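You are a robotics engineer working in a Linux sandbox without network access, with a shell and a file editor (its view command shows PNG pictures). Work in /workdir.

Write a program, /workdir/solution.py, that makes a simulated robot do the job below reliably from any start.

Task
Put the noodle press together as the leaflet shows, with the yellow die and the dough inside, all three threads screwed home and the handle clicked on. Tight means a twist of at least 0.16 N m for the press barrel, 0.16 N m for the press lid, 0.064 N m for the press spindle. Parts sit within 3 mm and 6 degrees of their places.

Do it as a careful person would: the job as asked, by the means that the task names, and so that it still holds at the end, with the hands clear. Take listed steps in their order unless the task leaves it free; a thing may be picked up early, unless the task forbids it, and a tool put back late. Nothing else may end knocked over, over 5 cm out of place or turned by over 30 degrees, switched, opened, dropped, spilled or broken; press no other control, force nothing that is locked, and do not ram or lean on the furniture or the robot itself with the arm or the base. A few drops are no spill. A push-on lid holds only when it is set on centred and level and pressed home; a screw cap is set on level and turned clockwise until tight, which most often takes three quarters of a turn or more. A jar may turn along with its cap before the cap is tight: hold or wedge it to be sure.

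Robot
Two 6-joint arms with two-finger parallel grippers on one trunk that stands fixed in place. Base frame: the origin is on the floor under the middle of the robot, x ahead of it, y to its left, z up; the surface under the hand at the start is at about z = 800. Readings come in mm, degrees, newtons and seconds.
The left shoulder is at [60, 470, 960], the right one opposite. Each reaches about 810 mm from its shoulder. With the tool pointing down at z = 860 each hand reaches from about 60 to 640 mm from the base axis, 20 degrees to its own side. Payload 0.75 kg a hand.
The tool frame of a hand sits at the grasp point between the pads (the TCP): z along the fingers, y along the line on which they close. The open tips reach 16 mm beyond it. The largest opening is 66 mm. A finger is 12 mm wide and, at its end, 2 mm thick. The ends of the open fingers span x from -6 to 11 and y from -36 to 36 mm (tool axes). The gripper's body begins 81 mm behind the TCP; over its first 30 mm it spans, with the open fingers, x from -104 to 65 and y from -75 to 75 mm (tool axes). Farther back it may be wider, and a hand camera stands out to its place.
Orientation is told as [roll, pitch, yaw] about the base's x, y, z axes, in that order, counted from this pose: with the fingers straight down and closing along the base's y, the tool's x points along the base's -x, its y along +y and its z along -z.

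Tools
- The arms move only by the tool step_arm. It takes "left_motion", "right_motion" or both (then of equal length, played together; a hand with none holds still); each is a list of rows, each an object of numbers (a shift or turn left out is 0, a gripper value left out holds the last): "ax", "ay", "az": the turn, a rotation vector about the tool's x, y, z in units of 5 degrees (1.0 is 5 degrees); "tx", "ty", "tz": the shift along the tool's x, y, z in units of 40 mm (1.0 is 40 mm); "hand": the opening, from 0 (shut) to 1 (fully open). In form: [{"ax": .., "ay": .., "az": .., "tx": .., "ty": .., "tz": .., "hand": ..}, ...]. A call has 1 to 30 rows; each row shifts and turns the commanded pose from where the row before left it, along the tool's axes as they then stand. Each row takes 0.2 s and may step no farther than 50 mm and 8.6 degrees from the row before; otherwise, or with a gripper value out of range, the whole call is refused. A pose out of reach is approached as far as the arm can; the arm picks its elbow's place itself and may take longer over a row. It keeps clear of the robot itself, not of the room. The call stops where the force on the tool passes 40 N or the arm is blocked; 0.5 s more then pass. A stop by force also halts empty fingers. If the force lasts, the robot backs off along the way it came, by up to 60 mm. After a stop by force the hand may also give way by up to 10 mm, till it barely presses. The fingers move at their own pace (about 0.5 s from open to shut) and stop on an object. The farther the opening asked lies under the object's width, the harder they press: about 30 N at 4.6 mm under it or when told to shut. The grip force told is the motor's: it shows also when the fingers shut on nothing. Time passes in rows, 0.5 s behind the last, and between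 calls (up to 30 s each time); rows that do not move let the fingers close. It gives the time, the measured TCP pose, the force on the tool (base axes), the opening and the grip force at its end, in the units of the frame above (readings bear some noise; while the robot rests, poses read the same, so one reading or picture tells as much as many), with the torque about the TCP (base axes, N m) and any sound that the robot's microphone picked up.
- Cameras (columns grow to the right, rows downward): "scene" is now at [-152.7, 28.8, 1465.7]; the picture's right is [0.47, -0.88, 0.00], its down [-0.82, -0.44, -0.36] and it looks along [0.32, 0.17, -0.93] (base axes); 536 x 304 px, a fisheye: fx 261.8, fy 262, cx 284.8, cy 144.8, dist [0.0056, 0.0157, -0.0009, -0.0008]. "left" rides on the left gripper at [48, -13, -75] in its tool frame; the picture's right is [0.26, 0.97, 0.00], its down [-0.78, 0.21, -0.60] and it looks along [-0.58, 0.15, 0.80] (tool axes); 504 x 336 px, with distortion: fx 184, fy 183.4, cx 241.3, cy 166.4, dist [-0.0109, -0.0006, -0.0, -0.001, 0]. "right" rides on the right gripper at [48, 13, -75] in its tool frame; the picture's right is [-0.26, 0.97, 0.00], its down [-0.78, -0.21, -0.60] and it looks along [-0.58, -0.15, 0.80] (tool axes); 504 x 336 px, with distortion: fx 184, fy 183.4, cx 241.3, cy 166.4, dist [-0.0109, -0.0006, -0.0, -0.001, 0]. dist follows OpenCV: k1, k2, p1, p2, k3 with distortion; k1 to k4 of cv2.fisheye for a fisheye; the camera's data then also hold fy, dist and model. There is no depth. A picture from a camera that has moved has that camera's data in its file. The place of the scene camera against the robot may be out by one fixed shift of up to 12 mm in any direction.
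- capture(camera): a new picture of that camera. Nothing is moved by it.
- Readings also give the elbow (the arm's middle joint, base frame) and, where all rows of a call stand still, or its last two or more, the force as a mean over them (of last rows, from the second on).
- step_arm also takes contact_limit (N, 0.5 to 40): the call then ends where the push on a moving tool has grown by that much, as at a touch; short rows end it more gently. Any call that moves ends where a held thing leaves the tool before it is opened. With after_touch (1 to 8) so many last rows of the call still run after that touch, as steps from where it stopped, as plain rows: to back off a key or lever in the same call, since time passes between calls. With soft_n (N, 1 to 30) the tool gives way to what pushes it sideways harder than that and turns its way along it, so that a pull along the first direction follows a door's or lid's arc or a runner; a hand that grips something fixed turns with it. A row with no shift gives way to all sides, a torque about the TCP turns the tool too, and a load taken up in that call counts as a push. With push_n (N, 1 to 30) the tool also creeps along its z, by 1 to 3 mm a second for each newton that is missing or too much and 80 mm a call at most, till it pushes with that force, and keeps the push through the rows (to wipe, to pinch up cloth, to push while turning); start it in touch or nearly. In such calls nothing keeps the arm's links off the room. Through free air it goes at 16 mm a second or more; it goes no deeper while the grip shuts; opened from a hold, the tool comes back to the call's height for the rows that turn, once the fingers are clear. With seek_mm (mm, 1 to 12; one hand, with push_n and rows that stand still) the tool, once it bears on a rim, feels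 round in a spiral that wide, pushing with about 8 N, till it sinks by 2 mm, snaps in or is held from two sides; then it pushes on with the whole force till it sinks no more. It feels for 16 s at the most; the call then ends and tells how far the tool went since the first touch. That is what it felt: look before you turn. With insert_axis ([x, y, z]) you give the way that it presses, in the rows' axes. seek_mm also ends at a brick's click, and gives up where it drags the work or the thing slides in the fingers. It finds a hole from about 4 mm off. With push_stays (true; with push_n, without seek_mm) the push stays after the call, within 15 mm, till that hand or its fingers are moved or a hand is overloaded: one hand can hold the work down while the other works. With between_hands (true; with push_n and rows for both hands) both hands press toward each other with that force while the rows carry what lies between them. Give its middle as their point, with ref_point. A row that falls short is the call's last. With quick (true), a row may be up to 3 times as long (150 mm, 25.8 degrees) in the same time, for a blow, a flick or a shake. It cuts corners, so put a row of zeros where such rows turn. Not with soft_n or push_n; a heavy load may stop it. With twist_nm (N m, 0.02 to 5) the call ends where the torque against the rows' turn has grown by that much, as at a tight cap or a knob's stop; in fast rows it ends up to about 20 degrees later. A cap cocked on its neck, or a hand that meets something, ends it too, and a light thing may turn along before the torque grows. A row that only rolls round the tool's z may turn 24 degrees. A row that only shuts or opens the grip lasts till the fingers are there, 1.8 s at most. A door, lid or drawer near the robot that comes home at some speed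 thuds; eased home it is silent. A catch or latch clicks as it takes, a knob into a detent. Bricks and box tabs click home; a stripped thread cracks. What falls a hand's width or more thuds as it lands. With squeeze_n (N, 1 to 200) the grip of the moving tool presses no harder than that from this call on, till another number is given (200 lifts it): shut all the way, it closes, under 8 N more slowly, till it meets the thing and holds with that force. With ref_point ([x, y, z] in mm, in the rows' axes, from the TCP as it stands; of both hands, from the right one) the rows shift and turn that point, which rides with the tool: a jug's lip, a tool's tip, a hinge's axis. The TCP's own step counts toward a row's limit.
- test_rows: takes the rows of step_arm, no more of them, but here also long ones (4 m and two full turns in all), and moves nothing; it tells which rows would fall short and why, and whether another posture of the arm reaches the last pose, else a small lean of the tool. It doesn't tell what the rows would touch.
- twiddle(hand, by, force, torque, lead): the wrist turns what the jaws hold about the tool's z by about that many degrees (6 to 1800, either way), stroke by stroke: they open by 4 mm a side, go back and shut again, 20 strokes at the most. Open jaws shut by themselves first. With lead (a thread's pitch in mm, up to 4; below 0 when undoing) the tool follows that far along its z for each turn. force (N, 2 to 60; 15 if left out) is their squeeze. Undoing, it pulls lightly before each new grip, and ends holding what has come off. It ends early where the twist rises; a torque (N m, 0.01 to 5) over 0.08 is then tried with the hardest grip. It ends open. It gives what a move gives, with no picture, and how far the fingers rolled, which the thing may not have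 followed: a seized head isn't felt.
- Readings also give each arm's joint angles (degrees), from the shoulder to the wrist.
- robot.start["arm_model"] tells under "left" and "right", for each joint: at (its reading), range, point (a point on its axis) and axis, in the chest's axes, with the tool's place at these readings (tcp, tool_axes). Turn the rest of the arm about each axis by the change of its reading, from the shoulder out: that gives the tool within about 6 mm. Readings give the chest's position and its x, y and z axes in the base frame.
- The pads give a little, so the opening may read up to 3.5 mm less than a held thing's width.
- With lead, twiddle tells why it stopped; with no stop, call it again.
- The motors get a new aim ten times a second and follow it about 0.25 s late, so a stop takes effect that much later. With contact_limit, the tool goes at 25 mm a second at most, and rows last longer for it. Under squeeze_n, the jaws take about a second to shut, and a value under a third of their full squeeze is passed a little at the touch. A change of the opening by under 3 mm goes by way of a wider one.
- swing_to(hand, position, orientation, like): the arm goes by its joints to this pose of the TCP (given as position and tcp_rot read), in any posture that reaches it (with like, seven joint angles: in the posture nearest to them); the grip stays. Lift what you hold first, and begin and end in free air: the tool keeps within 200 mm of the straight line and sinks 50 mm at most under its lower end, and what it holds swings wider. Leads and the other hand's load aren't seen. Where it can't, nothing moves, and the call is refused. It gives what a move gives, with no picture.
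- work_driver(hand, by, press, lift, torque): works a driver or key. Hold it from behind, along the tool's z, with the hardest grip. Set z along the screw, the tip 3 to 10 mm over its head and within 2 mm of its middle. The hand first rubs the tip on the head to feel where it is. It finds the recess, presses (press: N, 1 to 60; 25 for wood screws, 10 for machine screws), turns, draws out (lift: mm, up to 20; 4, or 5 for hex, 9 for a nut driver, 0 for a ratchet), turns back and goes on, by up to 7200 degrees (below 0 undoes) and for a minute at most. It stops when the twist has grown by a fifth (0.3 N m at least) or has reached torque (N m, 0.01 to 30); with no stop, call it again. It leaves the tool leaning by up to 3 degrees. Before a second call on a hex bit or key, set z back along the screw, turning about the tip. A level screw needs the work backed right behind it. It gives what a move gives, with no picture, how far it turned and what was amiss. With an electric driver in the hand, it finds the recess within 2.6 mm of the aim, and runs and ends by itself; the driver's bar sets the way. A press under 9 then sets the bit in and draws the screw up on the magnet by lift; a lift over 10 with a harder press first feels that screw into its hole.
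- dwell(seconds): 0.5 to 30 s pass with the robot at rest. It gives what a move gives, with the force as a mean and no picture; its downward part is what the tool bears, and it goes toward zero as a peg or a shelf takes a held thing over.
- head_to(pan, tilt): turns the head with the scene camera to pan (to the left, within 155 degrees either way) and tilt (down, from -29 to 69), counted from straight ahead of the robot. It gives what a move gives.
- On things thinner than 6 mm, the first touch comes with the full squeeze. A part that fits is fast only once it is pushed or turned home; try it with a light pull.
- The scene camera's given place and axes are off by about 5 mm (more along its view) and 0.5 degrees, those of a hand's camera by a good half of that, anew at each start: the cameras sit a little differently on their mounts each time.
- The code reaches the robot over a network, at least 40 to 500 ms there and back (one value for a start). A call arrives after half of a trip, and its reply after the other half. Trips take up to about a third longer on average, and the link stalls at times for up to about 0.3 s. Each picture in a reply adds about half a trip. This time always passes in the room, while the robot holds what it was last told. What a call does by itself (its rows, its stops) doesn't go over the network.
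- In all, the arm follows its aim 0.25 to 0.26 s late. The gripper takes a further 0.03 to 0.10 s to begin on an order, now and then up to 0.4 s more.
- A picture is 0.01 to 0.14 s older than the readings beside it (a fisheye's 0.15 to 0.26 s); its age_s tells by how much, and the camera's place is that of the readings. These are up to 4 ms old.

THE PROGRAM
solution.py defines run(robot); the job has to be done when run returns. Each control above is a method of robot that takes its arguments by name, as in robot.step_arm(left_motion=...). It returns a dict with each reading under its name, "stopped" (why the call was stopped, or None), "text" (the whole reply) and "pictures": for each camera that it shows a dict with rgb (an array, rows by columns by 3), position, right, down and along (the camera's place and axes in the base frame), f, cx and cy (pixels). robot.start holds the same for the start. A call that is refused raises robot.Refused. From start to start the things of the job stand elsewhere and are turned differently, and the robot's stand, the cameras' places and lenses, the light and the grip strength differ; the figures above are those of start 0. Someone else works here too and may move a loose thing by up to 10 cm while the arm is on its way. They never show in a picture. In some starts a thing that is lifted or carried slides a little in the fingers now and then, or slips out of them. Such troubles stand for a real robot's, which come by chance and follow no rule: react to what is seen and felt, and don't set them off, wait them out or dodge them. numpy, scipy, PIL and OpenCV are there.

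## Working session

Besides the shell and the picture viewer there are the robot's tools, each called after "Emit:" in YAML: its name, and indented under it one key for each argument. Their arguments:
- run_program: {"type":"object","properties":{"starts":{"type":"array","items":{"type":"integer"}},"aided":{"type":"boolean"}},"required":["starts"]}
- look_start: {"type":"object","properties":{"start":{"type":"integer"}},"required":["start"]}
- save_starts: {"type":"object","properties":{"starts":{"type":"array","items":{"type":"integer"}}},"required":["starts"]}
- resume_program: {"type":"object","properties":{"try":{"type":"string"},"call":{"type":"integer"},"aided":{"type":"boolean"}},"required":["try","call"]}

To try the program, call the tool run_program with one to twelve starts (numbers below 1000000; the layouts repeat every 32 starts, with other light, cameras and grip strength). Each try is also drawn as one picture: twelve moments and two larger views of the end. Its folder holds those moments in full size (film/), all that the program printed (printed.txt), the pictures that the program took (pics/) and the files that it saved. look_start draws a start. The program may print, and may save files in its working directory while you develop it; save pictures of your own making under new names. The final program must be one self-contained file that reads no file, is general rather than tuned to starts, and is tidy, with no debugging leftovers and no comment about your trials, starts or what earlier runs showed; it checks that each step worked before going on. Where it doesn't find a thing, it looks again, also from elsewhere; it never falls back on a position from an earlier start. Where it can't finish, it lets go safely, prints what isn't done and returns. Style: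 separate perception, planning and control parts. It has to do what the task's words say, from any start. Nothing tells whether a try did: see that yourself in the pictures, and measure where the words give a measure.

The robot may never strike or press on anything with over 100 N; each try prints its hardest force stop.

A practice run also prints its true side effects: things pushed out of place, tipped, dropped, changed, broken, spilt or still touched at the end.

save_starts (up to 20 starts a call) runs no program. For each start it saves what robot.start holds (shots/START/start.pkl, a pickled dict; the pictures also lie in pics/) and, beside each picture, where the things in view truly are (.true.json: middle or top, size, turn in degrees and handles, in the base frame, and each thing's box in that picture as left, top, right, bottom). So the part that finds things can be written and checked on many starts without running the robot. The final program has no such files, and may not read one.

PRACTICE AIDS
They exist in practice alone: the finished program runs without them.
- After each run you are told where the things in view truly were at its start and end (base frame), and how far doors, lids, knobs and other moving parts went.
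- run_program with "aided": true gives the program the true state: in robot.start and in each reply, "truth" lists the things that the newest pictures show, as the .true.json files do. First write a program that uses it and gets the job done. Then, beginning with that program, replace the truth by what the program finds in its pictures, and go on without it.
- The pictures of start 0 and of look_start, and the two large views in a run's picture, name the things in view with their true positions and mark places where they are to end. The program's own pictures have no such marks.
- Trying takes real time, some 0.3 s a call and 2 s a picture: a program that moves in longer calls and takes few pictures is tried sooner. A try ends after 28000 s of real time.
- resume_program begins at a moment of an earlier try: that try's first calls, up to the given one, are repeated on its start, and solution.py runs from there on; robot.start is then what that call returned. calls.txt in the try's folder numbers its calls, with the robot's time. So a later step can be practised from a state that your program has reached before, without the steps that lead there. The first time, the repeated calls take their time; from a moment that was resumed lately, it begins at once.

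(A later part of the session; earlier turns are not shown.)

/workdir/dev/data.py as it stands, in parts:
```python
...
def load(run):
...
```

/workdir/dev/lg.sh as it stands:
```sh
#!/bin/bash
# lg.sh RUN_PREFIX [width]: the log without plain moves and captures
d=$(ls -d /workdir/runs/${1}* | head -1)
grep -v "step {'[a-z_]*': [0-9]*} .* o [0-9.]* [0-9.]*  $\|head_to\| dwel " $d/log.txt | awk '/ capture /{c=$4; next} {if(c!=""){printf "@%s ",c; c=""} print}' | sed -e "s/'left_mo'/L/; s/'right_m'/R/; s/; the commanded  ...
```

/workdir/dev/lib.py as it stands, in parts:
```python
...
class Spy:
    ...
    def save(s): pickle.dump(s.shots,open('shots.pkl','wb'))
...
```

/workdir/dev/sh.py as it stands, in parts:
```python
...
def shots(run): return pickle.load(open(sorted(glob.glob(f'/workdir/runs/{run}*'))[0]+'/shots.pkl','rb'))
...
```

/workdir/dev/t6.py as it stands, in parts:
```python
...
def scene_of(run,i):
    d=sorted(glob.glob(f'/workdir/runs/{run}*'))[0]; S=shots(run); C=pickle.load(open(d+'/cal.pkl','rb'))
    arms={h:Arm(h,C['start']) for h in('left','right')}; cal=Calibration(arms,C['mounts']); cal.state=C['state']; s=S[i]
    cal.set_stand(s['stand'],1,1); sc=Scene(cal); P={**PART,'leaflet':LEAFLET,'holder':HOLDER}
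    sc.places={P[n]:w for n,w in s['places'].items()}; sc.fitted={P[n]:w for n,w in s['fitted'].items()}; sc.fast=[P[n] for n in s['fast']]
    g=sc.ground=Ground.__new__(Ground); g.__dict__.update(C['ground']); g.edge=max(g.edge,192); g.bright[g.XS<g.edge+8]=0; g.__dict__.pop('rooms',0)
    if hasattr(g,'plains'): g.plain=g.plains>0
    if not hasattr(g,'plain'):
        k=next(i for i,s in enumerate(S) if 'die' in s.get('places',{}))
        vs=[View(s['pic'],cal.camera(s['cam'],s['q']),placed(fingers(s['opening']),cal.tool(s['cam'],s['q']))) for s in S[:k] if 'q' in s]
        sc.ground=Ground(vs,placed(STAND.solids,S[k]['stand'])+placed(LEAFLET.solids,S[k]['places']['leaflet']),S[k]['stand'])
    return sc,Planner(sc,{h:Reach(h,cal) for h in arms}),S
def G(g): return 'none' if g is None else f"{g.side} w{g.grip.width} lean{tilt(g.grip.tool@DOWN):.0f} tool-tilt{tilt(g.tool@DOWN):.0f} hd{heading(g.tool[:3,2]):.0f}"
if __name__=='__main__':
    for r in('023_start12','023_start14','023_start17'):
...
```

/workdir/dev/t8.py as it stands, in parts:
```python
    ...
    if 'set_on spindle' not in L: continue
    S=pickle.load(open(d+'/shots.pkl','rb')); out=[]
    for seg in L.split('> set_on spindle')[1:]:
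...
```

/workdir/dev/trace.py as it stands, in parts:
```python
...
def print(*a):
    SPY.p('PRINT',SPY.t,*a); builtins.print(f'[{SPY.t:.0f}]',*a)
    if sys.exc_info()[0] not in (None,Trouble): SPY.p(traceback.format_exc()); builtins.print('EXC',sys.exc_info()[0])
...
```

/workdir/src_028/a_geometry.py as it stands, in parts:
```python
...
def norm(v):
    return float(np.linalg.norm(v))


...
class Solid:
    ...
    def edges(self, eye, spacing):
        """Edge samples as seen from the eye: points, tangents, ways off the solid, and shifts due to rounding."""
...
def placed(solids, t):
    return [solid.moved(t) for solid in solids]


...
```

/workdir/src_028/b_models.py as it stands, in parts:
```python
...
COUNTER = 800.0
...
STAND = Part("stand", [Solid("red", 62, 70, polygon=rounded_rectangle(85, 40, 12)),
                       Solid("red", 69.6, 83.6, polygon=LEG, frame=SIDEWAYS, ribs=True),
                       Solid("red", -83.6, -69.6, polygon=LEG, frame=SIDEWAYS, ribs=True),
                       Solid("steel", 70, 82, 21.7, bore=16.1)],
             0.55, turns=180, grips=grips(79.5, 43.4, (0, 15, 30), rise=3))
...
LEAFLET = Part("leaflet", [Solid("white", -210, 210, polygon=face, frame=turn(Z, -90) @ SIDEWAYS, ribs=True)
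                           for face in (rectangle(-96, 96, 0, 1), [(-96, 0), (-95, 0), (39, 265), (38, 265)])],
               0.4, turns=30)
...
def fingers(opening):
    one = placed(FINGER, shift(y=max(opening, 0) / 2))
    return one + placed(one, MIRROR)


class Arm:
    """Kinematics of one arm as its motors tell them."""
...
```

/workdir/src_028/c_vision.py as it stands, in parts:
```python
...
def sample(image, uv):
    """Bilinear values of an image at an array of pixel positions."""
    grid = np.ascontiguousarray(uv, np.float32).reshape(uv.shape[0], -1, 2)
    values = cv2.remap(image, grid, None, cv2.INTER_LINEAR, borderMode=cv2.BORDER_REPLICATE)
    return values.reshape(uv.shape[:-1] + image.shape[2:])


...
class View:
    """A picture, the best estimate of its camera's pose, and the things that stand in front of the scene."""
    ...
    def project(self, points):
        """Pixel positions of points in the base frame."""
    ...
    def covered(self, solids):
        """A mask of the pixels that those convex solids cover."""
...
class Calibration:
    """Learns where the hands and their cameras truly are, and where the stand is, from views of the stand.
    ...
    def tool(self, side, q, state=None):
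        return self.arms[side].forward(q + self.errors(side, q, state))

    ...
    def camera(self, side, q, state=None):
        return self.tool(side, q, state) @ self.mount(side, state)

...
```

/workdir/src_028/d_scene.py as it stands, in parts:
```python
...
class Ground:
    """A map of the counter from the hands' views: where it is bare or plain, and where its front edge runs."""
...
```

```bash
cd /workdir; cat src/c_vision.py
```

```text
# ======================================================================================
# Perception: pictures and fitting models to them
# ======================================================================================

BORDER = 70
COMPASS = np.array([(np.cos(angle), np.sin(angle)) for angle in np.arange(12) * np.pi / 6])
SKEWS = [np.radians(np.cross(axis, np.eye(3))) for axis in (X, Y, Z)]


def blur(image, sigma):
    return cv2.GaussianBlur(image, (0, 0), sigma)


def sample(image, uv):
    """Bilinear values of an image at an array of pixel positions."""
    grid = np.ascontiguousarray(uv, np.float32).reshape(uv.shape[0], -1, 2)
    values = cv2.remap(image, grid, None, cv2.INTER_LINEAR, borderMode=cv2.BORDER_REPLICATE)
    return values.reshape(uv.shape[:-1] + image.shape[2:])


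def told_pose(picture):
    """The camera's pose as the robot tells it."""
    u, _, v = np.linalg.svd(np.array([picture["right"], picture["down"], picture["along"]]).T)
    return pose(picture["position"], u @ v)


class View:
    """A picture, the best estimate of its camera's pose, and the things that stand in front of the scene."""

    def __init__(self, picture, camera, screens=()):
        self.rgb = picture["rgb"]
        self.size = np.array(self.rgb.shape[1::-1])
        self.focal = np.array([picture["f"], picture.get("fy", picture["f"])])
        self.centre = np.array([picture["cx"], picture["cy"]])
        self.dist = np.array(picture["dist"], float)
        self.fisheye = picture["model"] == "fisheye"
        self.camera = camera
        self.screens = list(screens)

    @property
    def eye(self):
        return self.camera[:3, 3]

    def move(self, camera):
        """Corrects the camera's pose; what rides with the camera goes along."""
        self.screens = placed(self.screens, camera @ inv(self.camera))
        self.camera = camera

    def project(self, points):
        """Pixel positions of points in the base frame."""
        own = (np.asarray(points, float) - self.eye) @ self.camera[:3, :3]
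        k = self.dist
        if self.fisheye:
            across = np.maximum(np.hypot(own[..., 0], own[..., 1]), 1e-9)
            angle = np.arctan2(across, own[..., 2])
            bent = angle * np.polyval([k[3], k[2], k[1], k[0], 1], angle ** 2)
            return own[..., :2] * (bent / across)[..., None] * self.focal + self.centre
        x, y = np.moveaxis(np.clip(own[..., :2] / np.maximum(own[..., 2:], 1.0), -3, 3), -1, 0)
        square = x * x + y * y
        gain = 1 + square * (k[0] + square * (k[1] + square * k[4]))
        return np.stack([x * gain + 2 * k[2] * x * y + k[3] * (square + 2 * x * x),
                         y * gain + k[2] * (square + 2 * y * y) + 2 * k[3] * x * y], -1) * self.focal + self.centre

    def rays(self, uv):
        """Directions in the base frame along which the pixels look."""
        flat = (np.asarray(uv, float) - self.centre) / self.focal
        radius = np.maximum(np.linalg.norm(flat, axis=-1, keepdims=True), 1e-9)
        straight = radius
        for _ in range(4):
            straight = radius / (1 + self.dist[0] * straight ** 2 + self.dist[1] * straight ** 4)
        angle = straight if self.fisheye else np.arctan(straight)
        return np.concatenate([flat / radius * np.sin(angle), np.cos(angle)], -1) @ self.camera[:3, :3].T

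    def on_level(self, uv, height):
        rays = self.rays(uv)
        return self.eye + rays * (height - self.eye[2]) / np.minimum(rays[..., 2:], -1e-3)

    def shows(self, points, screens=()):
        """Which of the points are in the picture and not hidden."""
        uv = self.project(points)
        seen = ((points - self.eye) @ self.camera[:3, 2] > 15) & ((uv > 3) & (uv < self.size - 4)).all(1)
        for solid in self.screens + list(screens):
            seen &= solid.entry(self.eye, points, 0.8, hollow=True) > 1
        return seen

    @cached_property
    def lab(self):
        return blur(cv2.cvtColor(self.rgb.astype(np.float32) / 255, cv2.COLOR_RGB2Lab), 0.7)

    @cached_property
    def colours(self):
        """For each colour of the models, how well each pixel matches it. Most of a picture is grey."""
        red, green, blue = np.moveaxis(np.log(blur(self.rgb.astype(np.float32), 0.8) + 2), 2, 0)
        redness, warmth, light = red - green, (red + green) / 2 - blue, np.exp((red + green + blue) / 3)
        redness, warmth, light = redness - np.median(redness), warmth - np.median(warmth), light / np.percentile(light, 97)
        grey = ramp(np.hypot(redness, 0.8 * (warmth + 0.04)), 0.25, 0.1)
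        return {"yellow": ramp(warmth - 1.8 * np.abs(redness), 0.02, 0.25) * ramp(warmth, 0.25, 0.45) * ramp(redness, 0, 0.08),
                "red": ramp(redness, 0.25, 0.55) * ramp(warmth / np.maximum(redness, 0.1), 1.1, 0.8),
                "brown": ramp(redness, 0.12, 0.25) * ramp(redness, 0.9, 0.65) * ramp(warmth / np.maximum(redness, 0.1), 0.4, 0.65)
                * ramp(warmth / np.maximum(redness, 0.1), 2.0, 1.4),
                "beige": ramp(warmth + redness, 0.07, 0.15) * ramp(warmth + redness, 0.6, 0.4) * ramp(light, 0.2, 0.35),
                "white": ramp(np.hypot(redness, 0.8 * warmth), 0.35, 0.2) * ramp(light, 0.2, 0.4),
                "black": grey * (0.3 + 0.7 * ramp(light, 0.55, 0.3)) * ramp(warmth, 0.12, 0.02),
                "steel": (0.4 + 0.6 * grey) * (0.4 + 0.6 * ramp(light, 0.95, 0.75)) * (0.5 + 0.5 * ramp(light, 0.12, 0.25))}

    @cached_property
    def grain(self):
        return edge_directions(self.lab, 2.0)

    def covered(self, solids):
        """A mask of the pixels that those convex solids cover."""
        mask = np.zeros(self.rgb.shape[:2], np.float32)
        for solid in solids:
            points = solid.skin(12)
            points = points[(points - self.eye) @ self.camera[:3, 2] > 3]
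            if len(points) > 2:
                cv2.fillConvexPoly(mask, cv2.convexHull(self.project(points).round().astype(np.int32)), 1.0)
        return mask


def gradients(image):
    return [cv2.Scharr(image, cv2.CV_32F, *order) / 16 for order in ((1, 0), (0, 1))]


def edge_directions(lab, faint):
    """Per pixel the cosine and sine of twice the edge normal's angle, scaled down where the edge is faint."""
    dx, dy = gradients(lab)
    xx, yy, xy = (blur((a * b).sum(2), 0.7) for a, b in ((dx, dx), (dy, dy), (dx, dy)))
    return np.stack([xx - yy, 2 * xy], -1) / (xx + yy + faint ** 2)[..., None]


def doubled(normals):
    return np.column_stack([normals[:, 0] ** 2 - normals[:, 1] ** 2, 2 * normals[:, 0] * normals[:, 1]])


@dataclass
class Outline:
    """Visible edge samples of a shape in a view."""
    points: np.ndarray      # in the shape's own frame
    uv: np.ndarray
    normals: np.ndarray     # in the picture, leading off the solid
    inside: np.ndarray      # index of the solid seen on the inner side
    outside: np.ndarray     # and on the outer side; -1 is the background
    share: float            # how much of the outline is in sight

    def __len__(self):
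        return len(self.uv)

    @property
    def weights(self):
        """Edges against the background count most, edges within the shape may well not show."""
        return np.where(self.outside < 0, 1.0, 0.4)


def outline(view, solids, where, screens=(), pixels=3.0, whole=False):
    """The shape's edges; with whole, also those that are hidden by other things or out of the picture."""
    eye = apply(inv(where), view.eye)
    spacing = pixels * max(norm(eye - solids[0].ball[0]), 70) / view.focal[0]
    edges = [np.concatenate(column) for column in zip(*(solid.edges(eye, spacing) for solid in solids))]
    facing = np.min([solid.entry(eye, edges[0], -0.15) for solid in solids], 0) > 0.999
    seen = facing if whole else facing & view.shows(apply(where, edges[0]), screens)
    points, tangents, outward, rounding = (column[seen] for column in edges)
    across = unit(np.cross(tangents, points - eye))
    across *= np.where((across * outward).sum(1) < 0, -1, 1)[:, None]
    across *= 0.7 * np.linalg.norm(points - eye, axis=1)[:, None] / view.focal[0]
    entries = np.array([solid.entry(eye, np.vstack([points - across, points + across])) for solid in solids])
    hit = np.where(np.isfinite(entries.min(0)), entries.argmin(0), -1)
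    points = points + rounding
    uv, along, off = view.project(apply(where, np.array([points, points + 0.1 * tangents, points + across])))
    normals = unit((along - uv)[:, ::-1] * [1, -1])
    normals *= np.where(((off - uv) * normals).sum(1) < 0, -1, 1)[:, None]
    return Outline(points, uv, normals, hit[:len(points)], hit[len(points):], seen.sum() / max(facing.sum(), 1))


def find_edges(view, uv, normals, sigma):
    """For each sample, the distance along its normal to the likeliest edge, and the faith in that edge."""
    steps = np.arange(-1, 1.001, 1 / np.ceil(max(7, 5 * sigma + 2))) * np.ceil(max(7, 5 * sigma + 2)) / 2
    profiles = sample(view.lab, uv[:, None] + normals[:, None] * steps[:, None])
    slope = np.linalg.norm(profiles[:, 2:] - profiles[:, :-2], axis=2)
    before, here, after = slope[:, :-2], slope[:, 1:-1], slope[:, 2:]
    peak = (here >= before) & (here > after)
    place = steps[2:-2] + peak * 0.25 * (before - after) / np.minimum(before - 2 * here + after, -1e-6)
    weight = peak * here ** 2.5 / (here ** 2 + 2.5 ** 2) * np.exp(-0.5 * (place / sigma) ** 2)
    total = weight.sum(1)
    return (weight * place).sum(1) / (total + 1e-9), total / (total + 0.5)


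@dataclass
class Fit:
    pose: np.ndarray
    score: float = 0.0      # how well the edges and the colours agree with the pictures, up to 1
    share: float = 0.0      # how much of the shape is in sight
    evidence: float = 0.0   # the length of the edges that were found, less those that were not
    information: np.ndarray = field(default_factory=lambda: np.zeros((6, 6)))

    @property
    def merit(self):
        """For choosing between postures at one place."""
        return self.score * self.evidence


def agreement(view, solids, line, strict):
    """How well a picture shows an outline (edges that run its way, the right colours inside): score and evidence.

    With strict, the outline also has to show on every side.
    """
    across = np.array([(sample(view.grain, line.uv + line.normals * step) * doubled(line.normals)).sum(1)
                       for step in (-0.6, 0, 0.6)]).max(0)
    colour = np.zeros(len(line))
    for index, solid in enumerate(solids):
        colour += (line.inside == index) * sample(view.colours[solid.colour], line.uv - 2.2 * line.normals)
    tint = np.sqrt(colour.sum() / max((line.inside >= 0).sum(), 1))
    sides = (line.normals @ COMPASS.T > 0.85) & (line.outside < 0)[:, None]
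    weakest = np.min((across @ sides + 0.6) / (sides.sum(0) + 1.5))
    closed = 0.6 + 0.4 * ramp(weakest, 0.0, 0.4) if strict else 1.0
    return max(np.average(across, weights=line.weights), 0) * tint * closed, (across - 0.3).sum() * tint


def refine(views, solids, guess, spread=(30, 30, 30, 8, 8, 8), sigmas=(4, 3, 2, 1.5, 1, 1, 0.8), screens=(), slack=0.0,
           strict=False):
    """Moves a shape till its edges lie on those in the views.

    spread tells how far the guess may be off, slack how far the other cameras may be off against the last.
    """
    prior = np.diag(1 / np.square(np.concatenate([spread, np.full(3 * len(views) - 3, max(slack, 1e-3))])))
    where, shifts = guess, np.zeros((len(views), 3))
    information, lines = 0 * prior, []
    for sigma in sigmas:
        lines = [(k, view, outline(view, solids, where @ pose(shifts[k]), screens)) for k, view in enumerate(views)]
        lines = [(k, view, line) for k, view, line in lines if len(line) >= 8]
        if not lines:
            return Fit(guess)
        for _ in range(2):
            information, pull = 0 * prior, np.zeros(len(prior))
            for k, view, line in lines:
                moves = [0 * line.points + axis for axis in (X, Y, Z)] + [line.points @ skew for skew in SKEWS]
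                moved = view.project(apply(where, line.points + shifts[k] + 0.01 * np.array(moves + [0 * line.points])))
                line.uv = moved[-1]
                pixels = 0.8 + (sigma - 0.8) * np.clip(view.focal[0] / norm(apply(where, solids[0].ball[0]) - view.eye), 0.4, 2)
                error, faith = find_edges(view, line.uv, line.normals, pixels)
                jacobian = np.zeros((len(line), len(prior) + 3))
                jacobian[:, :6] = ((moved[:-1] - line.uv) * line.normals).sum(2).T / 0.01
                jacobian[:, 6 + 3 * k:9 + 3 * k] = jacobian[:, :3]
                jacobian = jacobian[:, :-3]
                weight = faith * np.where(line.inside == line.outside, 0.4, 1) / (1.5 * pixels) ** 2
                information += jacobian.T @ (jacobian * weight[:, None])
                pull += jacobian.T @ (weight * error)
            back = np.concatenate([offset(where, guess), -shifts[:-1].ravel()])
            step = np.linalg.solve(information + prior, pull + prior @ back)
            where = nudge(where, step[:6])
            shifts[:-1] += step[6:].reshape(-1, 3)
    shares = [line.share for _, _, line in lines]
    scores, evidence = np.array([agreement(view, solids, line, strict) for _, view, line in lines]).T
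    return Fit(where, np.average(scores, weights=shares), max(shares), evidence.sum(), information[:6, :6])


def likelihood(where):
    """Things mostly stand the right way up."""
    return 1.0 - 0.08 * ramp(tilt(where), 35, 60) - 0.12 * ramp(tilt(where), 100, 130)


def search(view, part, centres, reach, screens=()):
    """Tries the part's postures at all places within reach of the centres; gives fits, the best first."""
    distance = np.median([norm(centre - view.eye) for centre in centres])
    scale = min(1.0, distance / view.focal[0] / 2.4)
    clear = 1 - view.covered(view.screens + list(screens))

    def shrunk(image):
        small = cv2.resize(image, None, fx=scale, fy=scale, interpolation=cv2.INTER_AREA)
        return cv2.copyMakeBorder(small, *[BORDER] * 4, cv2.BORDER_CONSTANT, value=0)

    def small(uv):
        return np.round((uv + 0.5) * scale - 0.5 + BORDER).astype(int)

    lab = cv2.resize(view.lab, None, fx=scale, fy=scale, interpolation=cv2.INTER_AREA)
    grain = cv2.copyMakeBorder(edge_directions(lab, 2.0), *[BORDER] * 4, cv2.BORDER_CONSTANT, value=0)
    maps = [grain @ np.float32(direction) * shrunk(clear) for direction in COMPASS]
    maps = np.array(maps + [shrunk(view.colours[solid.colour] * clear) for solid in part.solids])
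    found = []
    for centre in centres:
        corners = small(view.project(centre + reach * np.array([X + Y, X - Y, Y - X, -X - Y]) + Z * part.height / 3))
        low, high = np.maximum(corners.min(0), BORDER), np.minimum(corners.max(0), np.array(maps.shape[:0:-1]) - BORDER)
        if (high - low).min() < 2 or maps[12:, low[1] - 6:high[1] + 6, low[0] - 6:high[0] + 6].max((1, 2)).min() < 0.4:
            continue
        windows = np.lib.stride_tricks.sliding_window_view(maps, tuple(high - low)[::-1], axis=(1, 2))
        limit = np.array(windows.shape[2:0:-1]) - 1
        for posture in part.postures:
            where = pose(centre) @ posture
            line = outline(view, part.solids, where, pixels=2 / scale, whole=True)
            middle = view.project(part.middle(where))
            on, inner = (np.clip(small(uv) - small(middle) + low, 0, limit)
                         for uv in (line.uv, line.uv - line.normals * 1.3 / scale))
            bins = np.round(np.arctan2(line.normals[:, 1], line.normals[:, 0]) * 12 / np.pi).astype(int) % 12
            edges = np.tensordot(np.float32(line.weights / line.weights.sum()), windows[bins, on[:, 1], on[:, 0]], 1)
            votes = edges * windows[12 + line.inside[::2].clip(0), inner[::2, 1], inner[::2, 0]].mean(0)
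            peak = np.array(np.unravel_index(votes.argmax(), votes.shape)[::-1]) + low
            place = view.on_level(middle + (peak - small(middle)) / scale, part.middle(where)[2])
            found.append(Fit(pose(place - part.middle(where)) @ where, votes.max() * likelihood(where)))
    return sorted(found, key=lambda fit: -fit.score)


def distinct(part, fits, count, per_place):
    """The first fits that differ from each other, with no more than per_place at one place."""
    kept = []
    for fit in fits:
        near = [other for other in kept if norm(part.middle(other.pose) - part.middle(fit.pose)) < 22]
        if len(near) < per_place and all(angle_between(other.pose[:3, 2], fit.pose[:3, 2]) > 14 for other in near):
            kept.append(fit)
            if len(kept) == count:
                break
    return kept


def examine(part, views, centre, reach, screens=(), slack=1.5, guesses=()):
    """The best fit of the part near a place, in any posture, as judged by all the views."""
    found = [fit.pose for view in views[-2:] for fit in distinct(part, search(view, part, [centre], reach, screens), 4, 3)]
    fits = [refine(views, part.solids, where, (10, 10, 10, 12, 12, 12), (5, 3, 2, 1.5, 1, 0.8), screens, slack, strict=True)
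            for where in found + list(guesses)]
    return max(fits, key=lambda fit: fit.merit * likelihood(fit.pose), default=Fit(pose(centre)))


def witnesses(part, where, views, screens, count=3):
    """The views that show a part best and from different sides, the best last."""
    middle, points = part.middle(where), apply(where, part.skin[::len(part.skin) // 20 + 1])
    costs = {view: abs(norm(view.eye - middle) - 220) / 150 + 6 * (1 - share)
             for view in views if (share := view.shows(points, screens).mean()) > 0.6}
    chosen = []
    while costs and len(chosen) < count:
        best = min(costs, key=costs.get)
        chosen.insert(0, best)
        costs = {view: cost + 2 * ramp(angle_between(view.eye - middle, best.eye - middle), 30, 0)
                 for view, cost in costs.items() if view is not best}
    return chosen


def thread_on_top(views, barrel, screens=()):
    """Above zero if the barrel's upper end shows the rings of the thread and its lower end the lengthwise knurl."""
    angles = np.arange(40) * np.pi / 20
    ring = np.column_stack([np.cos(angles), np.sin(angles)]) * BARREL.solids[0].radius
    vote = 0.0
    for view, (sign, heights) in product(views, ((1, range(87, 97)), (-1, range(4, 14)))):
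        points = apply(barrel, [(x, y, z) for x, y in ring for z in heights])
        outward = unit(np.repeat(ring, len(heights), 0)) @ barrel[:3, :2].T
        seen = view.shows(points, screens) & ((outward * unit(view.eye - points)).sum(1) > 0.5)
        if seen.sum() > 20:
            uv = view.project(points[seen])
            along = unit(view.project(points[seen] + 0.1 * barrel[:3, 2]) - uv)
            vote += sign * (sample(view.grain, uv) * doubled(along)).sum(1).mean()
    return vote


def fit_mount(shots, nominal):
    """How the camera sits on its mount, from (picture, opening) pairs: the step and its information."""
    prior = np.diag(1 / np.square(Calibration.ARM_SPREAD[8:]))
    views = [(View(picture, nominal), opening) for picture, opening in shots]
    points = np.vstack([np.linspace(a, b, count) for a, b, count in FINGER_EDGES])
    tangents = np.vstack([np.tile(unit(np.subtract(b, a)), (count, 1)) for a, b, count in FINGER_EDGES])
    step = np.zeros(6)
    for sigma in (6, 6, 5, 4, 4, 3, 3, 2, 2, 1.5, 1, 1, 0.8):
        information, pull = np.zeros((6, 6)), np.zeros(6)
        for view, opening in views:
            for side in ([1, 1, 1], [1, -1, 1]):
                edge = (points + Y * opening / 2) * side
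                moved = []
                for change in np.vstack([0.01 * np.eye(6), np.zeros(6)]):
                    view.camera = nudge(nominal, step + change)
                    moved.append(view.project(edge))
                uv = moved.pop()
                normals = unit((view.project(edge + 0.1 * tangents * side) - uv)[:, ::-1] * [1, -1])
                error, faith = find_edges(view, uv, normals, sigma)
                jacobian = ((np.array(moved) - uv) * normals).sum(2).T / 0.01
                weight = (faith / (1.5 * sigma)) ** 2
                information += jacobian.T @ (jacobian * weight[:, None])
                pull += jacobian.T @ (weight * error)
        step = step + np.linalg.solve(information + prior, pull - prior @ step)
    return step, information


def search_stand(view, solids, guess, reach):
    """Slides the stand's outline over the picture's red patches, up to reach pixels from the guess."""
    red = blur(ramp(view.lab[..., 1], 12, 22), 1.5)
    steps = np.arange(-reach, reach + 1, 2)
    slides = np.stack(np.meshgrid(steps, steps), -1).reshape(-1, 2)
    middle = apply(guess, 70 * Z)
    colours = np.array([solid.colour == "red" for solid in solids] + [False], float)
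    best = (-1.0, guess)
    for twist in (0, -4, 4):
        for nearer in (0, -0.06, 0.06):
            trial = pose((view.eye - middle) * nearer) @ guess @ turn(Z, twist)
            line = outline(view, solids, trial, pixels=6)
            sign = colours[line.inside] - colours[line.outside]
            if np.count_nonzero(sign) < 10:
                continue
            uv, normals = line.uv[sign != 0, None] + slides, line.normals[sign != 0, None]
            votes = ((sample(red, uv - 2 * normals) - sample(red, uv + 2 * normals)) * sign[sign != 0, None]).mean(0)
            if votes.max() > best[0]:
                towards = view.rays(view.project(middle) + slides[votes.argmax()])
                about_eye = pose(view.eye, swing(middle - view.eye, towards)) @ pose(-view.eye)
                best = (votes.max(), about_eye @ trial)
    return best[1]


class Calibration:
    """Learns where the hands and their cameras truly are, and where the stand is, from views of the stand.

    It is an iterated Kalman filter. Per arm it holds six joint offsets, the give of the shoulder and
    the elbow, and the camera's seat on its mount; for the stand it holds x, y and the turn.
    """
    ARM_MEAN = [0] * 6 + [0.1, 0.33] + [0] * 6
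    ARM_SPREAD = [1.5, 1.5, 1.5, 3, 3, 3, 0.08, 0.2, 1.8, 1.8, 4, 0.3, 0.3, 0.3]
    SLOTS = {"left": slice(0, 14), "right": slice(14, 28)}
    NOISE = np.diag(np.square([0.4, 0.4, 0.4, 0.25, 0.25, 0.2]))
    SOCKET = shift(z=80)

    def __init__(self, arms, mounts):
        self.arms, self.mounts = arms, mounts
        self.state = np.array(self.ARM_MEAN * 2 + [0] * 3, float)
        self.covariance = np.diag(np.square(self.ARM_SPREAD * 2 + [1] * 3))

    def errors(self, side, q, state=None):
        own = (self.state if state is None else state)[self.SLOTS[side]]
        return own[:6] + np.concatenate([[0], own[6:8] * self.arms[side].loads(q), [0, 0, 0]])

    def tool(self, side, q, state=None):
        return self.arms[side].forward(q + self.errors(side, q, state))

    def mount(self, side, state=None):
        return nudge(self.mounts[side], (self.state if state is None else state)[self.SLOTS[side]][8:])

    def camera(self, side, q, state=None):
        return self.tool(side, q, state) @ self.mount(side, state)

    def joints(self, side, tool):
        """The readings at which the tool is truly at that pose, or None."""
        true = self.arms[side].inverse(tool)
        return None if true is None else true - self.errors(side, true - self.errors(side, true))

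    def stand(self, state=None):
        x, y, yaw = (self.state if state is None else state)[28:]
        return pose((x, y, COUNTER), rot(Z * yaw))

    def set_mount(self, side, step, information):
        slots = np.arange(len(self.state))[self.SLOTS[side]][8:]
        self.state[slots] = step
        self.covariance[slots, :] = self.covariance[:, slots] = 0
        self.covariance[np.ix_(slots, slots)] = (np.linalg.inv(information + np.diag(1 / np.square(self.ARM_SPREAD[8:])))
                                                 + np.diag(np.square([0.3, 0.3, 0.5, 0, 0, 0])))

    def set_stand(self, where, spread, turned):
        self.state[28:] = [where[0, 3], where[1, 3], heading(where[:3, 0])]
        self.covariance[28:, :] = self.covariance[:, 28:] = 0
        self.loosen_stand(spread, turned)

    def loosen_arm(self, side, share):
        slots = np.arange(len(self.state))[self.SLOTS[side]][:8]
        self.covariance[slots, slots] += np.square(share * np.array(self.ARM_SPREAD[:8]))

    def loosen_stand(self, spread, turned):
        self.covariance[28:, 28:] += np.diag(np.square([spread, spread, turned]))

    def weighed(self, where, information):
        """The stand's pose as seen, drawn towards the known one in those ways that the view tells little of."""
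        known = np.diag(1 / np.square([1.5, 1.5, 1.5, 0.5, 0.5, 0.5]))
        return nudge(self.stand(), np.linalg.solve(information + known, information @ offset(self.stand(), where)))

    def observe(self, side, q, seen, information):
        """Takes in the stand's pose as seen from a hand's camera; False if it does not agree with the rest."""
        def miss(state):
            return offset(seen @ self.SOCKET, inv(self.camera(side, q, state)) @ self.stand(state) @ self.SOCKET)

        lever = np.eye(6)
        lever[0, 4], lever[1, 3] = np.radians(self.SOCKET[2, 3]), -np.radians(self.SOCKET[2, 3])
        noise = self.NOISE + lever @ np.linalg.inv(information + 1e-4 * np.eye(6)) @ lever.T
        state = self.state
        for _ in range(3):
            residual = miss(state)
            jacobian = np.array([miss(state + 0.01 * step) - residual for step in np.eye(len(state))]).T / 0.01
            innovation = -residual + jacobian @ (state - self.state)
            expected = np.linalg.inv(jacobian @ self.covariance @ jacobian.T + noise)
            gain = self.covariance @ jacobian.T @ expected
            state = self.state + gain @ innovation
        if innovation @ expected @ innovation > 40:
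            return False
        self.state, self.covariance = state, self.covariance - gain @ jacobian @ self.covariance
        return True
```

```bash
cd /workdir/dev; cat lay.py | head -30; ls ../runs/028_start1; ls ../runs | wc -l; cat > ep.py <<'EOF'
from t6 import *
from PIL import Image
def views_of(run):
    d=sorted(glob.glob(f'/workdir/runs/{run}'))[0]; S=pickle.load(open(d+'/shots.pkl','rb')); C=pickle.load(open(d+'/cal.pkl','rb'))
    arms={h:Arm(h,C['start']) for h in('left','right')}; cal=Calibration(arms,C['mounts']); cal.state=C['state']
    k=next(i for i,s in enumerate(S) if 'die' in s.get('places',{}))
    vs=[View(s['pic'],cal.camera(s['cam'],s['q']),placed(fingers(s['opening']),cal.tool(s['cam'],s['q']))) for s in S[:k] if 'q' in s]
    pl=S[k]['places']
    return vs,placed(STAND.solids,S[k]['stand'])+(placed(LEAFLET.solids,pl['leaflet']) if 'leaflet' in pl else []),S[k]['stand'],pl
if __name__=='__main__':
  ims=[]
  for run in sys.argv[1:]:
    vs,scr,stand,pl=views_of(run)
    XS,YS=np.arange(100,500,2.),np.arange(-520,760,4.)
    cells=np.stack(np.meshgrid(XS,YS,[COUNTER+3],indexing='ij'),-1)[:,:,0]
    L=[]
    for v in vs:
        uv=v.project(cells); hid=(sample(v.covered(v.screens+scr),uv)>0)|((uv<0)|(uv>v.size-1)).any(-1)|((cells-v.eye)@v.camera[:3,2]<20)
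        L.append(np.ma.array(sample(v.rgb.astype(np.float32),uv),mask=np.repeat(hid[...,None],3,-1)))
    im=np.ma.median(np.ma.stack(L),0).filled(0)
    im=(255*(im/255)**.6).astype(np.uint8)[::-1,::-1].copy()
    g=Ground(vs,scr,stand)
    true=pl['leaflet'][0,3]-340 if 'leaflet' in pl else 0
    for x,c in((g.edge,(255,0,0)),(true,(0,255,0))):
        r=int(len(XS)-1-(x-100)/2); im[r,:12]=c; im[r,-12:]=c
    cv2.putText(im,run[4:]+f' {g.edge:.0f} {true:.0f}',(4,14),0,.45,(255,255,0),1)
    ims.append(im); print(run,g.edge,round(true))
  ims+=[ims[0]*0]*(-len(ims)%4)
  Image.fromarray(np.vstack([np.hstack(ims[k:k+4]) for k in range(0,len(ims),4)])).save('m.png')
EOF
OMP_NUM_THREADS=1 python3 ep.py $(ls ../runs | grep '^028\|^027\|^026_start1[28]\|^025_start9\|^024_start1[37]\|^024_start[36]')
```

```text
import json,glob,numpy as np
N={'noodle press stand':'stand','yellow noodle die':'die','dough log':'dough','press piston':'piston','press barrel':'barrel','press lid':'lid','press spindle':'spindle','press handle':'handle'}
L={}
for s in range(32):
    L[s]={}
    for f in glob.glob(f'/workdir/shots/{s}/pics/*true.json'):
        for t in json.load(open(f))['things']:
            if t['name'] in N: L[s][N[t['name']]]=t
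if __name__=='__main__':
    for n in N.values():
        a=np.array([L[s][n]['centre'][:2] for s in L if n in L[s]])
        print(n,len(a),a.min(0),a.max(0),' '.join(f"{s}:({L[s][n]['centre'][0]:.0f},{L[s][n]['centre'][1]:.0f})t{L[s][n]['tilt']:.0f}" for s in L if n in L[s] and L[s][n]['tilt']>5))
cal.pkl
calls.txt
film
film.png
log.txt
pics
printed.txt
shots.pkl
solution.py
72
024_start13 192.0 190
024_start17 192.0 192
024_start3 192.0 207
024_start6 292.0 291
025_start9 192.0 196
026_start12 292.0 277
026_start18 192.0 171
027_start0 192.0 179
027_start14 344.0 336
027_start22 252.0 253
027_start4 296.0 283
028_start1 192.0 300
028_start10 192.0 189
028_start11 192.0 191
028_start14 344.0 332
028_start15 240.0 234
028_start16 192.0 193
028_start2 192.0 243
028_start22 252.0 252
028_start25 340.0 337
028_start5 356.0 349
028_start7 292.0 285
028_start8 192.0 182
```

View /workdir/dev/m.png

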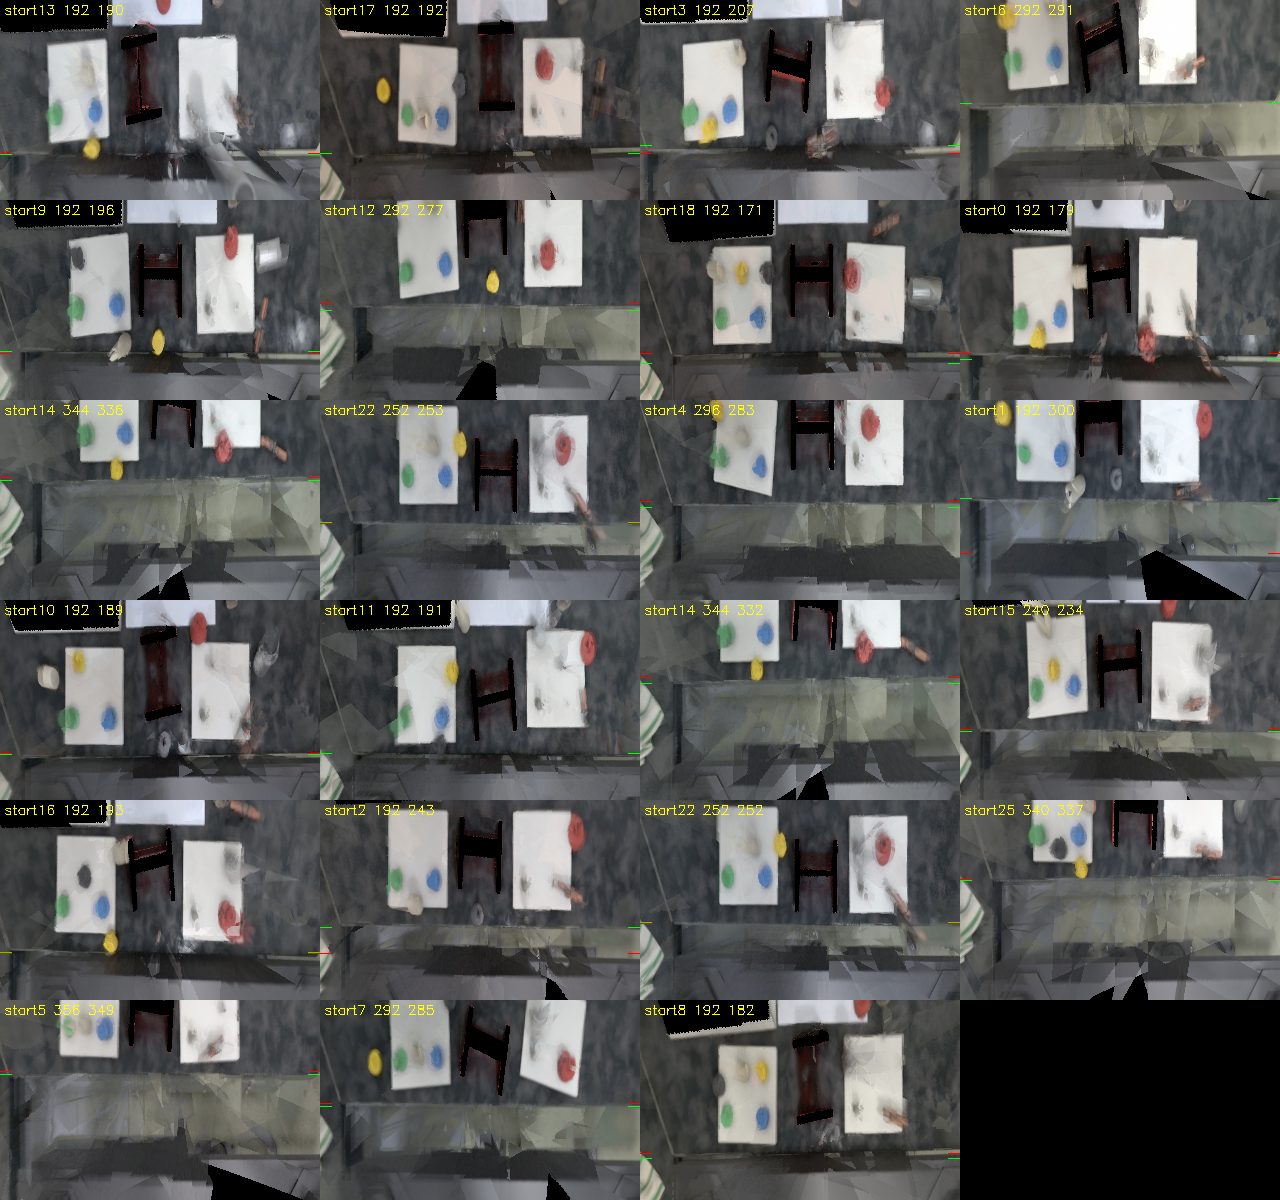

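```bash
cd /workdir/dev; cat > ep2.py <<'EOF'
from ep import *
out={}
for run in sys.argv[1:]:
    try: vs,scr,stand,pl=views_of(run)
    except Exception as e: continue
    XS,YS=Ground.XS,Ground.YS
    cells=np.stack(np.meshgrid(XS,YS,[COUNTER+3],indexing='ij'),-1)[:,:,0]
    L=[]
    for v in vs:
        uv=v.project(cells); hid=(sample(v.covered(v.screens+scr),uv)>0)|((uv<0)|(uv>v.size-1)).any(-1)|((cells-v.eye)@v.camera[:3,2]<20)
        L.append(np.where(hid[...,None],np.nan,sample(v.lab,uv)))
    out[run]=(np.float16(L),stand,pl['leaflet'][0,3]-340 if 'leaflet' in pl else 0,Ground(vs,scr,stand).bright)
pickle.dump(out,open('/tmp/edges.pkl','wb'))
EOF
OMP_NUM_THREADS=1 python3 ep2.py $(ls ../runs | grep '^02[3-8]'); cat > ep3.py <<'EOF'
import pickle,numpy as np,warnings; warnings.simplefilter('ignore')
D=pickle.load(open('/tmp/edges.pkl','rb')); XS,YS=np.arange(132,780,4.),np.arange(-520,760,4.)
for run,(L,stand,true,bright) in D.items():
    L=np.float32(L); d=(L[:,:-3]-L[:,3:])[:,:,np.abs(YS-100)<400]; x=(XS[:-3]+XS[3:])/2
    m=np.nanmedian(d.transpose(1,0,2,3).reshape(len(x),-1,3),1)
    s=np.linalg.norm(m*[1,2,2],axis=1)*(x<stand[0,3]-50)
    pk=[i for i in range(1,len(x)-1) if s[i]>=s[i-1] and s[i]>s[i+1] and s[i]>0.8]
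    print(run[:11].ljust(11),round(true),' | '.join(f"{x[i]:.0f}: {s[i]:.1f} ({m[i,0]:.1f},{m[i,1]:.1f},{m[i,2]:.1f})" for i in pk[::-1][:4]))
EOF
python3 ep3.py
```

```text
023_start12 277 386: 1.4 (-1.4,-0.1,-0.1) | 358: 2.2 (2.2,-0.1,0.2) | 322: 2.4 (-1.7,0.2,-0.8) | 314: 1.7 (-1.2,0.1,-0.6)
023_start13 190 290: 1.3 (-1.2,0.1,-0.2) | 262: 1.8 (1.8,0.0,-0.0) | 254: 1.6 (1.6,-0.1,0.1) | 246: 1.4 (1.4,-0.0,0.1)
023_start14 341 414: 1.2 (1.2,-0.1,0.0) | 382: 2.4 (-2.3,0.1,-0.3) | 366: 0.9 (0.9,-0.1,-0.1) | 342: 12.0 (9.1,-1.5,3.6)
023_start17 208 282: 1.2 (-1.2,-0.1,-0.1) | 262: 1.1 (1.1,0.0,0.0) | 218: 5.6 (-5.5,-0.3,-0.4) | 178: 1.0 (0.8,0.3,-0.0)
024_start12 278 386: 1.6 (-1.6,-0.1,-0.1) | 358: 2.2 (2.2,-0.1,0.2) | 322: 1.8 (-1.1,0.2,-0.7) | 310: 1.7 (-1.3,0.1,-0.5)
024_start13 190 286: 1.3 (-1.2,0.1,-0.2) | 258: 2.0 (2.0,-0.0,0.0) | 226: 5.5 (-5.5,0.2,0.2) | 202: 5.0 (-4.3,-0.1,1.2)
024_start14 338 410: 1.0 (1.0,0.0,0.1) | 382: 2.3 (-2.2,0.1,-0.2) | 362: 0.9 (0.9,-0.1,-0.0) | 342: 12.7 (9.9,-1.5,3.7)
024_start17 192 282: 1.3 (-1.2,-0.1,-0.1) | 262: 1.1 (1.1,0.1,0.0) | 230: 1.5 (-1.2,-0.2,-0.4) | 214: 5.8 (-5.7,-0.4,-0.4)
024_start3  207 294: 1.1 (-0.9,-0.1,-0.3) | 258: 1.2 (-1.1,0.0,-0.1) | 214: 5.3 (-5.0,-0.1,0.8) | 198: 1.0 (1.0,-0.0,0.2)
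024_start6  291 350: 1.1 (1.1,-0.1,0.0) | 326: 39.4 (-39.1,-0.3,-2.5) | 310: 1.1 (1.1,-0.0,0.0) | 290: 17.3 (11.2,-1.1,6.5)
025_start0  178 282: 1.1 (-1.0,0.0,-0.3) | 250: 0.9 (0.9,0.1,0.1) | 202: 5.5 (-5.4,-0.1,0.2) | 170: 1.4 (1.4,0.1,-0.0)
025_start12 277 390: 1.3 (-1.3,-0.1,-0.1) | 362: 1.8 (1.8,-0.1,0.1) | 322: 2.5 (-1.8,0.2,-0.8) | 294: 8.9 (7.9,-0.7,2.0)
025_start14 332 406: 1.1 (1.1,0.0,0.0) | 382: 2.7 (-2.6,0.2,-0.2) | 338: 9.8 (8.6,-1.1,2.2) | 306: 1.3 (-0.4,-0.2,0.6)
025_start9  196 270: 1.6 (1.6,-0.1,-0.1) | 234: 10.6 (-10.6,0.5,-0.4) | 202: 3.1 (-2.4,-0.1,1.0) | 174: 2.3 (1.9,0.3,-0.6)
026_start0  179 278: 1.1 (-0.9,-0.0,-0.3) | 254: 0.9 (0.8,0.1,0.1) | 218: 3.4 (-3.2,-0.1,-0.6) | 202: 5.3 (-5.3,-0.1,0.2)
026_start12 277 386: 1.4 (-1.4,-0.1,-0.1) | 354: 2.1 (2.1,-0.0,0.1) | 318: 2.4 (-1.4,0.1,-1.0) | 310: 1.8 (-1.4,0.2,-0.5)
026_start14 337 410: 1.0 (1.0,0.0,0.0) | 382: 2.4 (-2.3,0.1,-0.2) | 362: 0.8 (0.8,-0.1,-0.0) | 342: 11.5 (9.0,-1.5,3.3)
026_start18 171 258: 1.0 (1.0,-0.0,-0.1) | 214: 8.9 (-8.9,-0.0,-0.5) | 174: 1.4 (1.2,0.2,-0.2) | 150: 3.4 (3.3,0.1,-0.3)
027_start0  179 278: 1.1 (-0.9,-0.0,-0.3) | 250: 0.9 (0.8,0.1,0.1) | 202: 5.4 (-5.4,-0.1,0.2) | 170: 1.4 (1.4,0.1,-0.1)
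027_start14 336 410: 1.0 (1.0,0.1,0.1) | 382: 2.4 (-2.4,0.1,-0.2) | 366: 0.9 (0.9,-0.0,-0.1) | 342: 11.6 (9.1,-1.4,3.3)
027_start22 253 294: 0.9 (-0.9,-0.1,-0.1) | 250: 13.7 (9.8,-1.6,4.5) | 214: 1.7 (-1.6,0.1,-0.2) | 194: 1.2 (-0.6,0.4,-0.3)
027_start4  283 362: 1.5 (1.5,-0.1,-0.2) | 326: 3.8 (-3.5,0.4,-0.7) | 294: 15.6 (11.6,-1.7,4.9) | 274: 1.6 (1.6,0.0,-0.1)
028_start1  300 394: 0.8 (-0.8,-0.1,-0.1) | 366: 1.3 (1.3,0.0,-0.0) | 354: 1.1 (1.1,-0.0,0.1) | 334: 4.5 (-4.4,0.4,0.1)
028_start10 189 278: 1.7 (-1.7,0.1,-0.0) | 254: 1.3 (1.2,0.0,-0.1) | 242: 1.5 (1.5,0.0,-0.1) | 214: 18.6 (-18.6,-0.1,-0.2)
028_start11 191 242: 1.3 (-0.4,0.1,-0.6) | 214: 2.6 (-2.6,0.1,0.0) | 198: 3.8 (-3.2,0.0,1.0) | 170: 1.5 (1.2,0.2,-0.4)
028_start14 332 414: 0.8 (0.8,0.0,0.1) | 402: 0.9 (0.8,0.2,-0.1) | 382: 2.1 (-2.1,0.1,-0.1) | 362: 0.9 (0.8,-0.1,-0.0)
028_start15 234 294: 1.8 (1.8,0.0,-0.0) | 262: 3.2 (-2.8,-0.0,-0.7) | 238: 19.0 (12.5,-1.7,6.9) | 202: 2.1 (-2.0,0.3,-0.2)
028_start16 193 298: 1.1 (-1.1,0.0,-0.1) | 262: 1.6 (1.6,0.1,0.0) | 226: 2.7 (-2.4,-0.0,-0.6) | 206: 3.6 (-3.5,-0.1,0.5)
028_start2  243 314: 2.3 (2.2,-0.0,0.0) | 282: 12.1 (-12.0,-0.4,-0.9) | 266: 0.8 (0.8,0.0,-0.1) | 246: 16.9 (11.3,-1.2,6.2)
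028_start22 252 290: 1.0 (-0.9,-0.1,-0.2) | 282: 0.9 (-0.8,-0.0,-0.2) | 250: 15.0 (10.1,-1.9,5.2) | 214: 1.9 (-1.9,0.1,-0.1)
028_start25 337 402: 1.2 (1.2,-0.0,-0.0) | 378: 5.0 (-4.9,-0.1,-0.4) | 342: 10.4 (8.7,-1.0,2.7) | 310: 1.4 (-0.8,-0.2,0.6)
028_start5  349 410: 1.8 (1.8,-0.2,-0.0) | 378: 3.9 (-3.4,-0.3,-0.9) | 350: 11.4 (8.8,-0.9,3.5) | 330: 1.0 (0.1,-0.1,0.5)
028_start7  285 346: 1.4 (1.4,-0.1,-0.1) | 326: 2.3 (-2.0,0.0,-0.6) | 290: 16.1 (10.4,-1.9,5.9) | 198: 4.6 (-4.6,0.2,-0.1)
028_start8  182 286: 2.0 (-1.9,0.1,-0.2) | 258: 1.6 (1.6,-0.0,0.1) | 246: 1.7 (1.7,-0.1,-0.0) | 238: 1.6 (-1.2,0.0,-0.5)
```

```bash
cd /workdir/dev; cat > ep3.py <<'EOF'
import pickle,numpy as np,warnings; warnings.simplefilter('ignore')
D=pickle.load(open('/tmp/edges.pkl','rb')); XS,YS=np.arange(132,780,4.),np.arange(-520,760,4.)
for run,(L,stand,true,bright) in D.items():
    L=np.log(np.float32(L[...,0])+8); d=(L[:,:-3]-L[:,3:])[:,:,np.abs(YS-100)<400]; x=(XS[:-3]+XS[3:])/2
    s=np.nan_to_num(np.nanmedian(d.transpose(1,0,2).reshape(len(x),-1),1))*(x<stand[0,3]-50)*(x>195)
    i=s.argmax(); o=s*(np.abs(x-x[i])>14)
    print(run[:11].ljust(11),round(true),x[i],f'{s[i]:.2f} next {x[o.argmax()]} {o.max():.2f}')
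EOF
python3 ep3.py
```

```text
023_start12 277 294.0 0.42 next 274.0 0.07
023_start13 190 262.0 0.03 next 246.0 0.02
023_start14 341 342.0 0.42 next 290.0 0.06
023_start17 208 266.0 0.04 next 250.0 0.02
024_start12 278 290.0 0.47 next 274.0 0.07
024_start13 190 262.0 0.04 next 246.0 0.02
024_start14 338 342.0 0.42 next 290.0 0.05
024_start17 192 266.0 0.03 next 250.0 0.02
024_start3  207 198.0 0.09 next 278.0 0.01
024_start6  291 294.0 0.47 next 314.0 0.06
025_start0  178 246.0 0.02 next 262.0 0.01
025_start12 277 294.0 0.35 next 278.0 0.05
025_start14 332 338.0 0.36 next 362.0 0.04
025_start9  196 270.0 0.04 next 254.0 0.02
026_start0  179 250.0 0.02 next 266.0 0.01
026_start12 277 290.0 0.47 next 274.0 0.06
026_start14 337 342.0 0.42 next 294.0 0.04
026_start18 171 254.0 0.03 next 270.0 0.01
027_start0  179 250.0 0.02 next 266.0 0.01
027_start14 336 342.0 0.39 next 294.0 0.05
027_start22 253 254.0 0.47 next 206.0 0.00
027_start4  283 294.0 0.51 next 270.0 0.04
028_start1  300 302.0 0.39 next 274.0 0.06
028_start10 189 242.0 0.04 next 258.0 0.03
028_start11 191 138.0 0.00 next 138.0 0.00
028_start14 332 342.0 0.40 next 362.0 0.04
028_start15 234 238.0 0.51 next 294.0 0.04
028_start16 193 266.0 0.04 next 250.0 0.01
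028_start2  243 246.0 0.47 next 318.0 0.07
028_start22 252 250.0 0.48 next 206.0 0.00
028_start25 337 346.0 0.37 next 362.0 0.05
028_start5  349 350.0 0.37 next 414.0 0.05
028_start7  285 290.0 0.48 next 346.0 0.04
028_start8  182 258.0 0.03 next 242.0 0.00
```

```bash
cd /workdir/dev; cat t8.py; OMP_NUM_THREADS=1 python3 t8.py 2>&1 | tail -30; ./lg.sh 028_start14 170 | grep -n 'find_hole' 
```

```text
from sh import *
import re
for d in sorted(glob.glob('/workdir/runs/02[78]_*')):
    L=open(d+'/log.txt').read()
    if 'set_on spindle' not in L: continue
    S=pickle.load(open(d+'/shots.pkl','rb')); out=[]
    for seg in L.split('> set_on spindle')[1:]:
        seg=re.split(r'> screw|> recover|> carry_out',seg)[0]
        idx=[int(x) for x in re.findall(r'capture \w+ (\d+)',seg)]; idx=[i for i in idx if S[i].get('load')]
        if not idx: continue
        s=S[idx[-1]]; t=inv(s['load'][1]); lean=tilt(t@DOWN)*(1 if t[2,0]>0 else -1)
        out.append(f"{s['cam'][0]}{lean:.0f}:"+','.join(f"{float(x)-180:.1f}" for x in re.findall(r'\nlower ([\d.]+)',seg))+('X' if 'PRINT' in seg else ''))
    print(d[14:],' | '.join(out))
027_start0 l-0:6.9,4.6
027_start14 l60:8.6,6.3
027_start22 r-125:X | r-125:X | r-125:X | r-125:X
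027_start4 l1:9.0,6.7
028_start10 l29:7.6,10.2,10.3,11.7,10.3,7.6,7.9X | l30:9.4,9.1,9.2,9.2,9.1,9.4,9.0X | l35:9.4,6.6
028_start11 r29:8.9,6.3
028_start14 l60:8.4,8.1,7.9,7.9,8.0,7.9,8.4X | l63:8.3,5.7
028_start15 r59:8.7,5.8
028_start16 l1:8.1,5.6
028_start2 l17:9.2,6.7
028_start22 l60:7.7,10.3,5.2
028_start25 l16:10.2,7.3
028_start7 l15:9.1,9.0,11.5,8.9,10.6,9.3,8.9X | l22:8.8,8.8,8.9,8.9,8.7,8.6,8.6X | l26:9.9,9.6,9.6,9.4,9.2,9.2,8.3X
028_start8 r30:10.1,5.5
```

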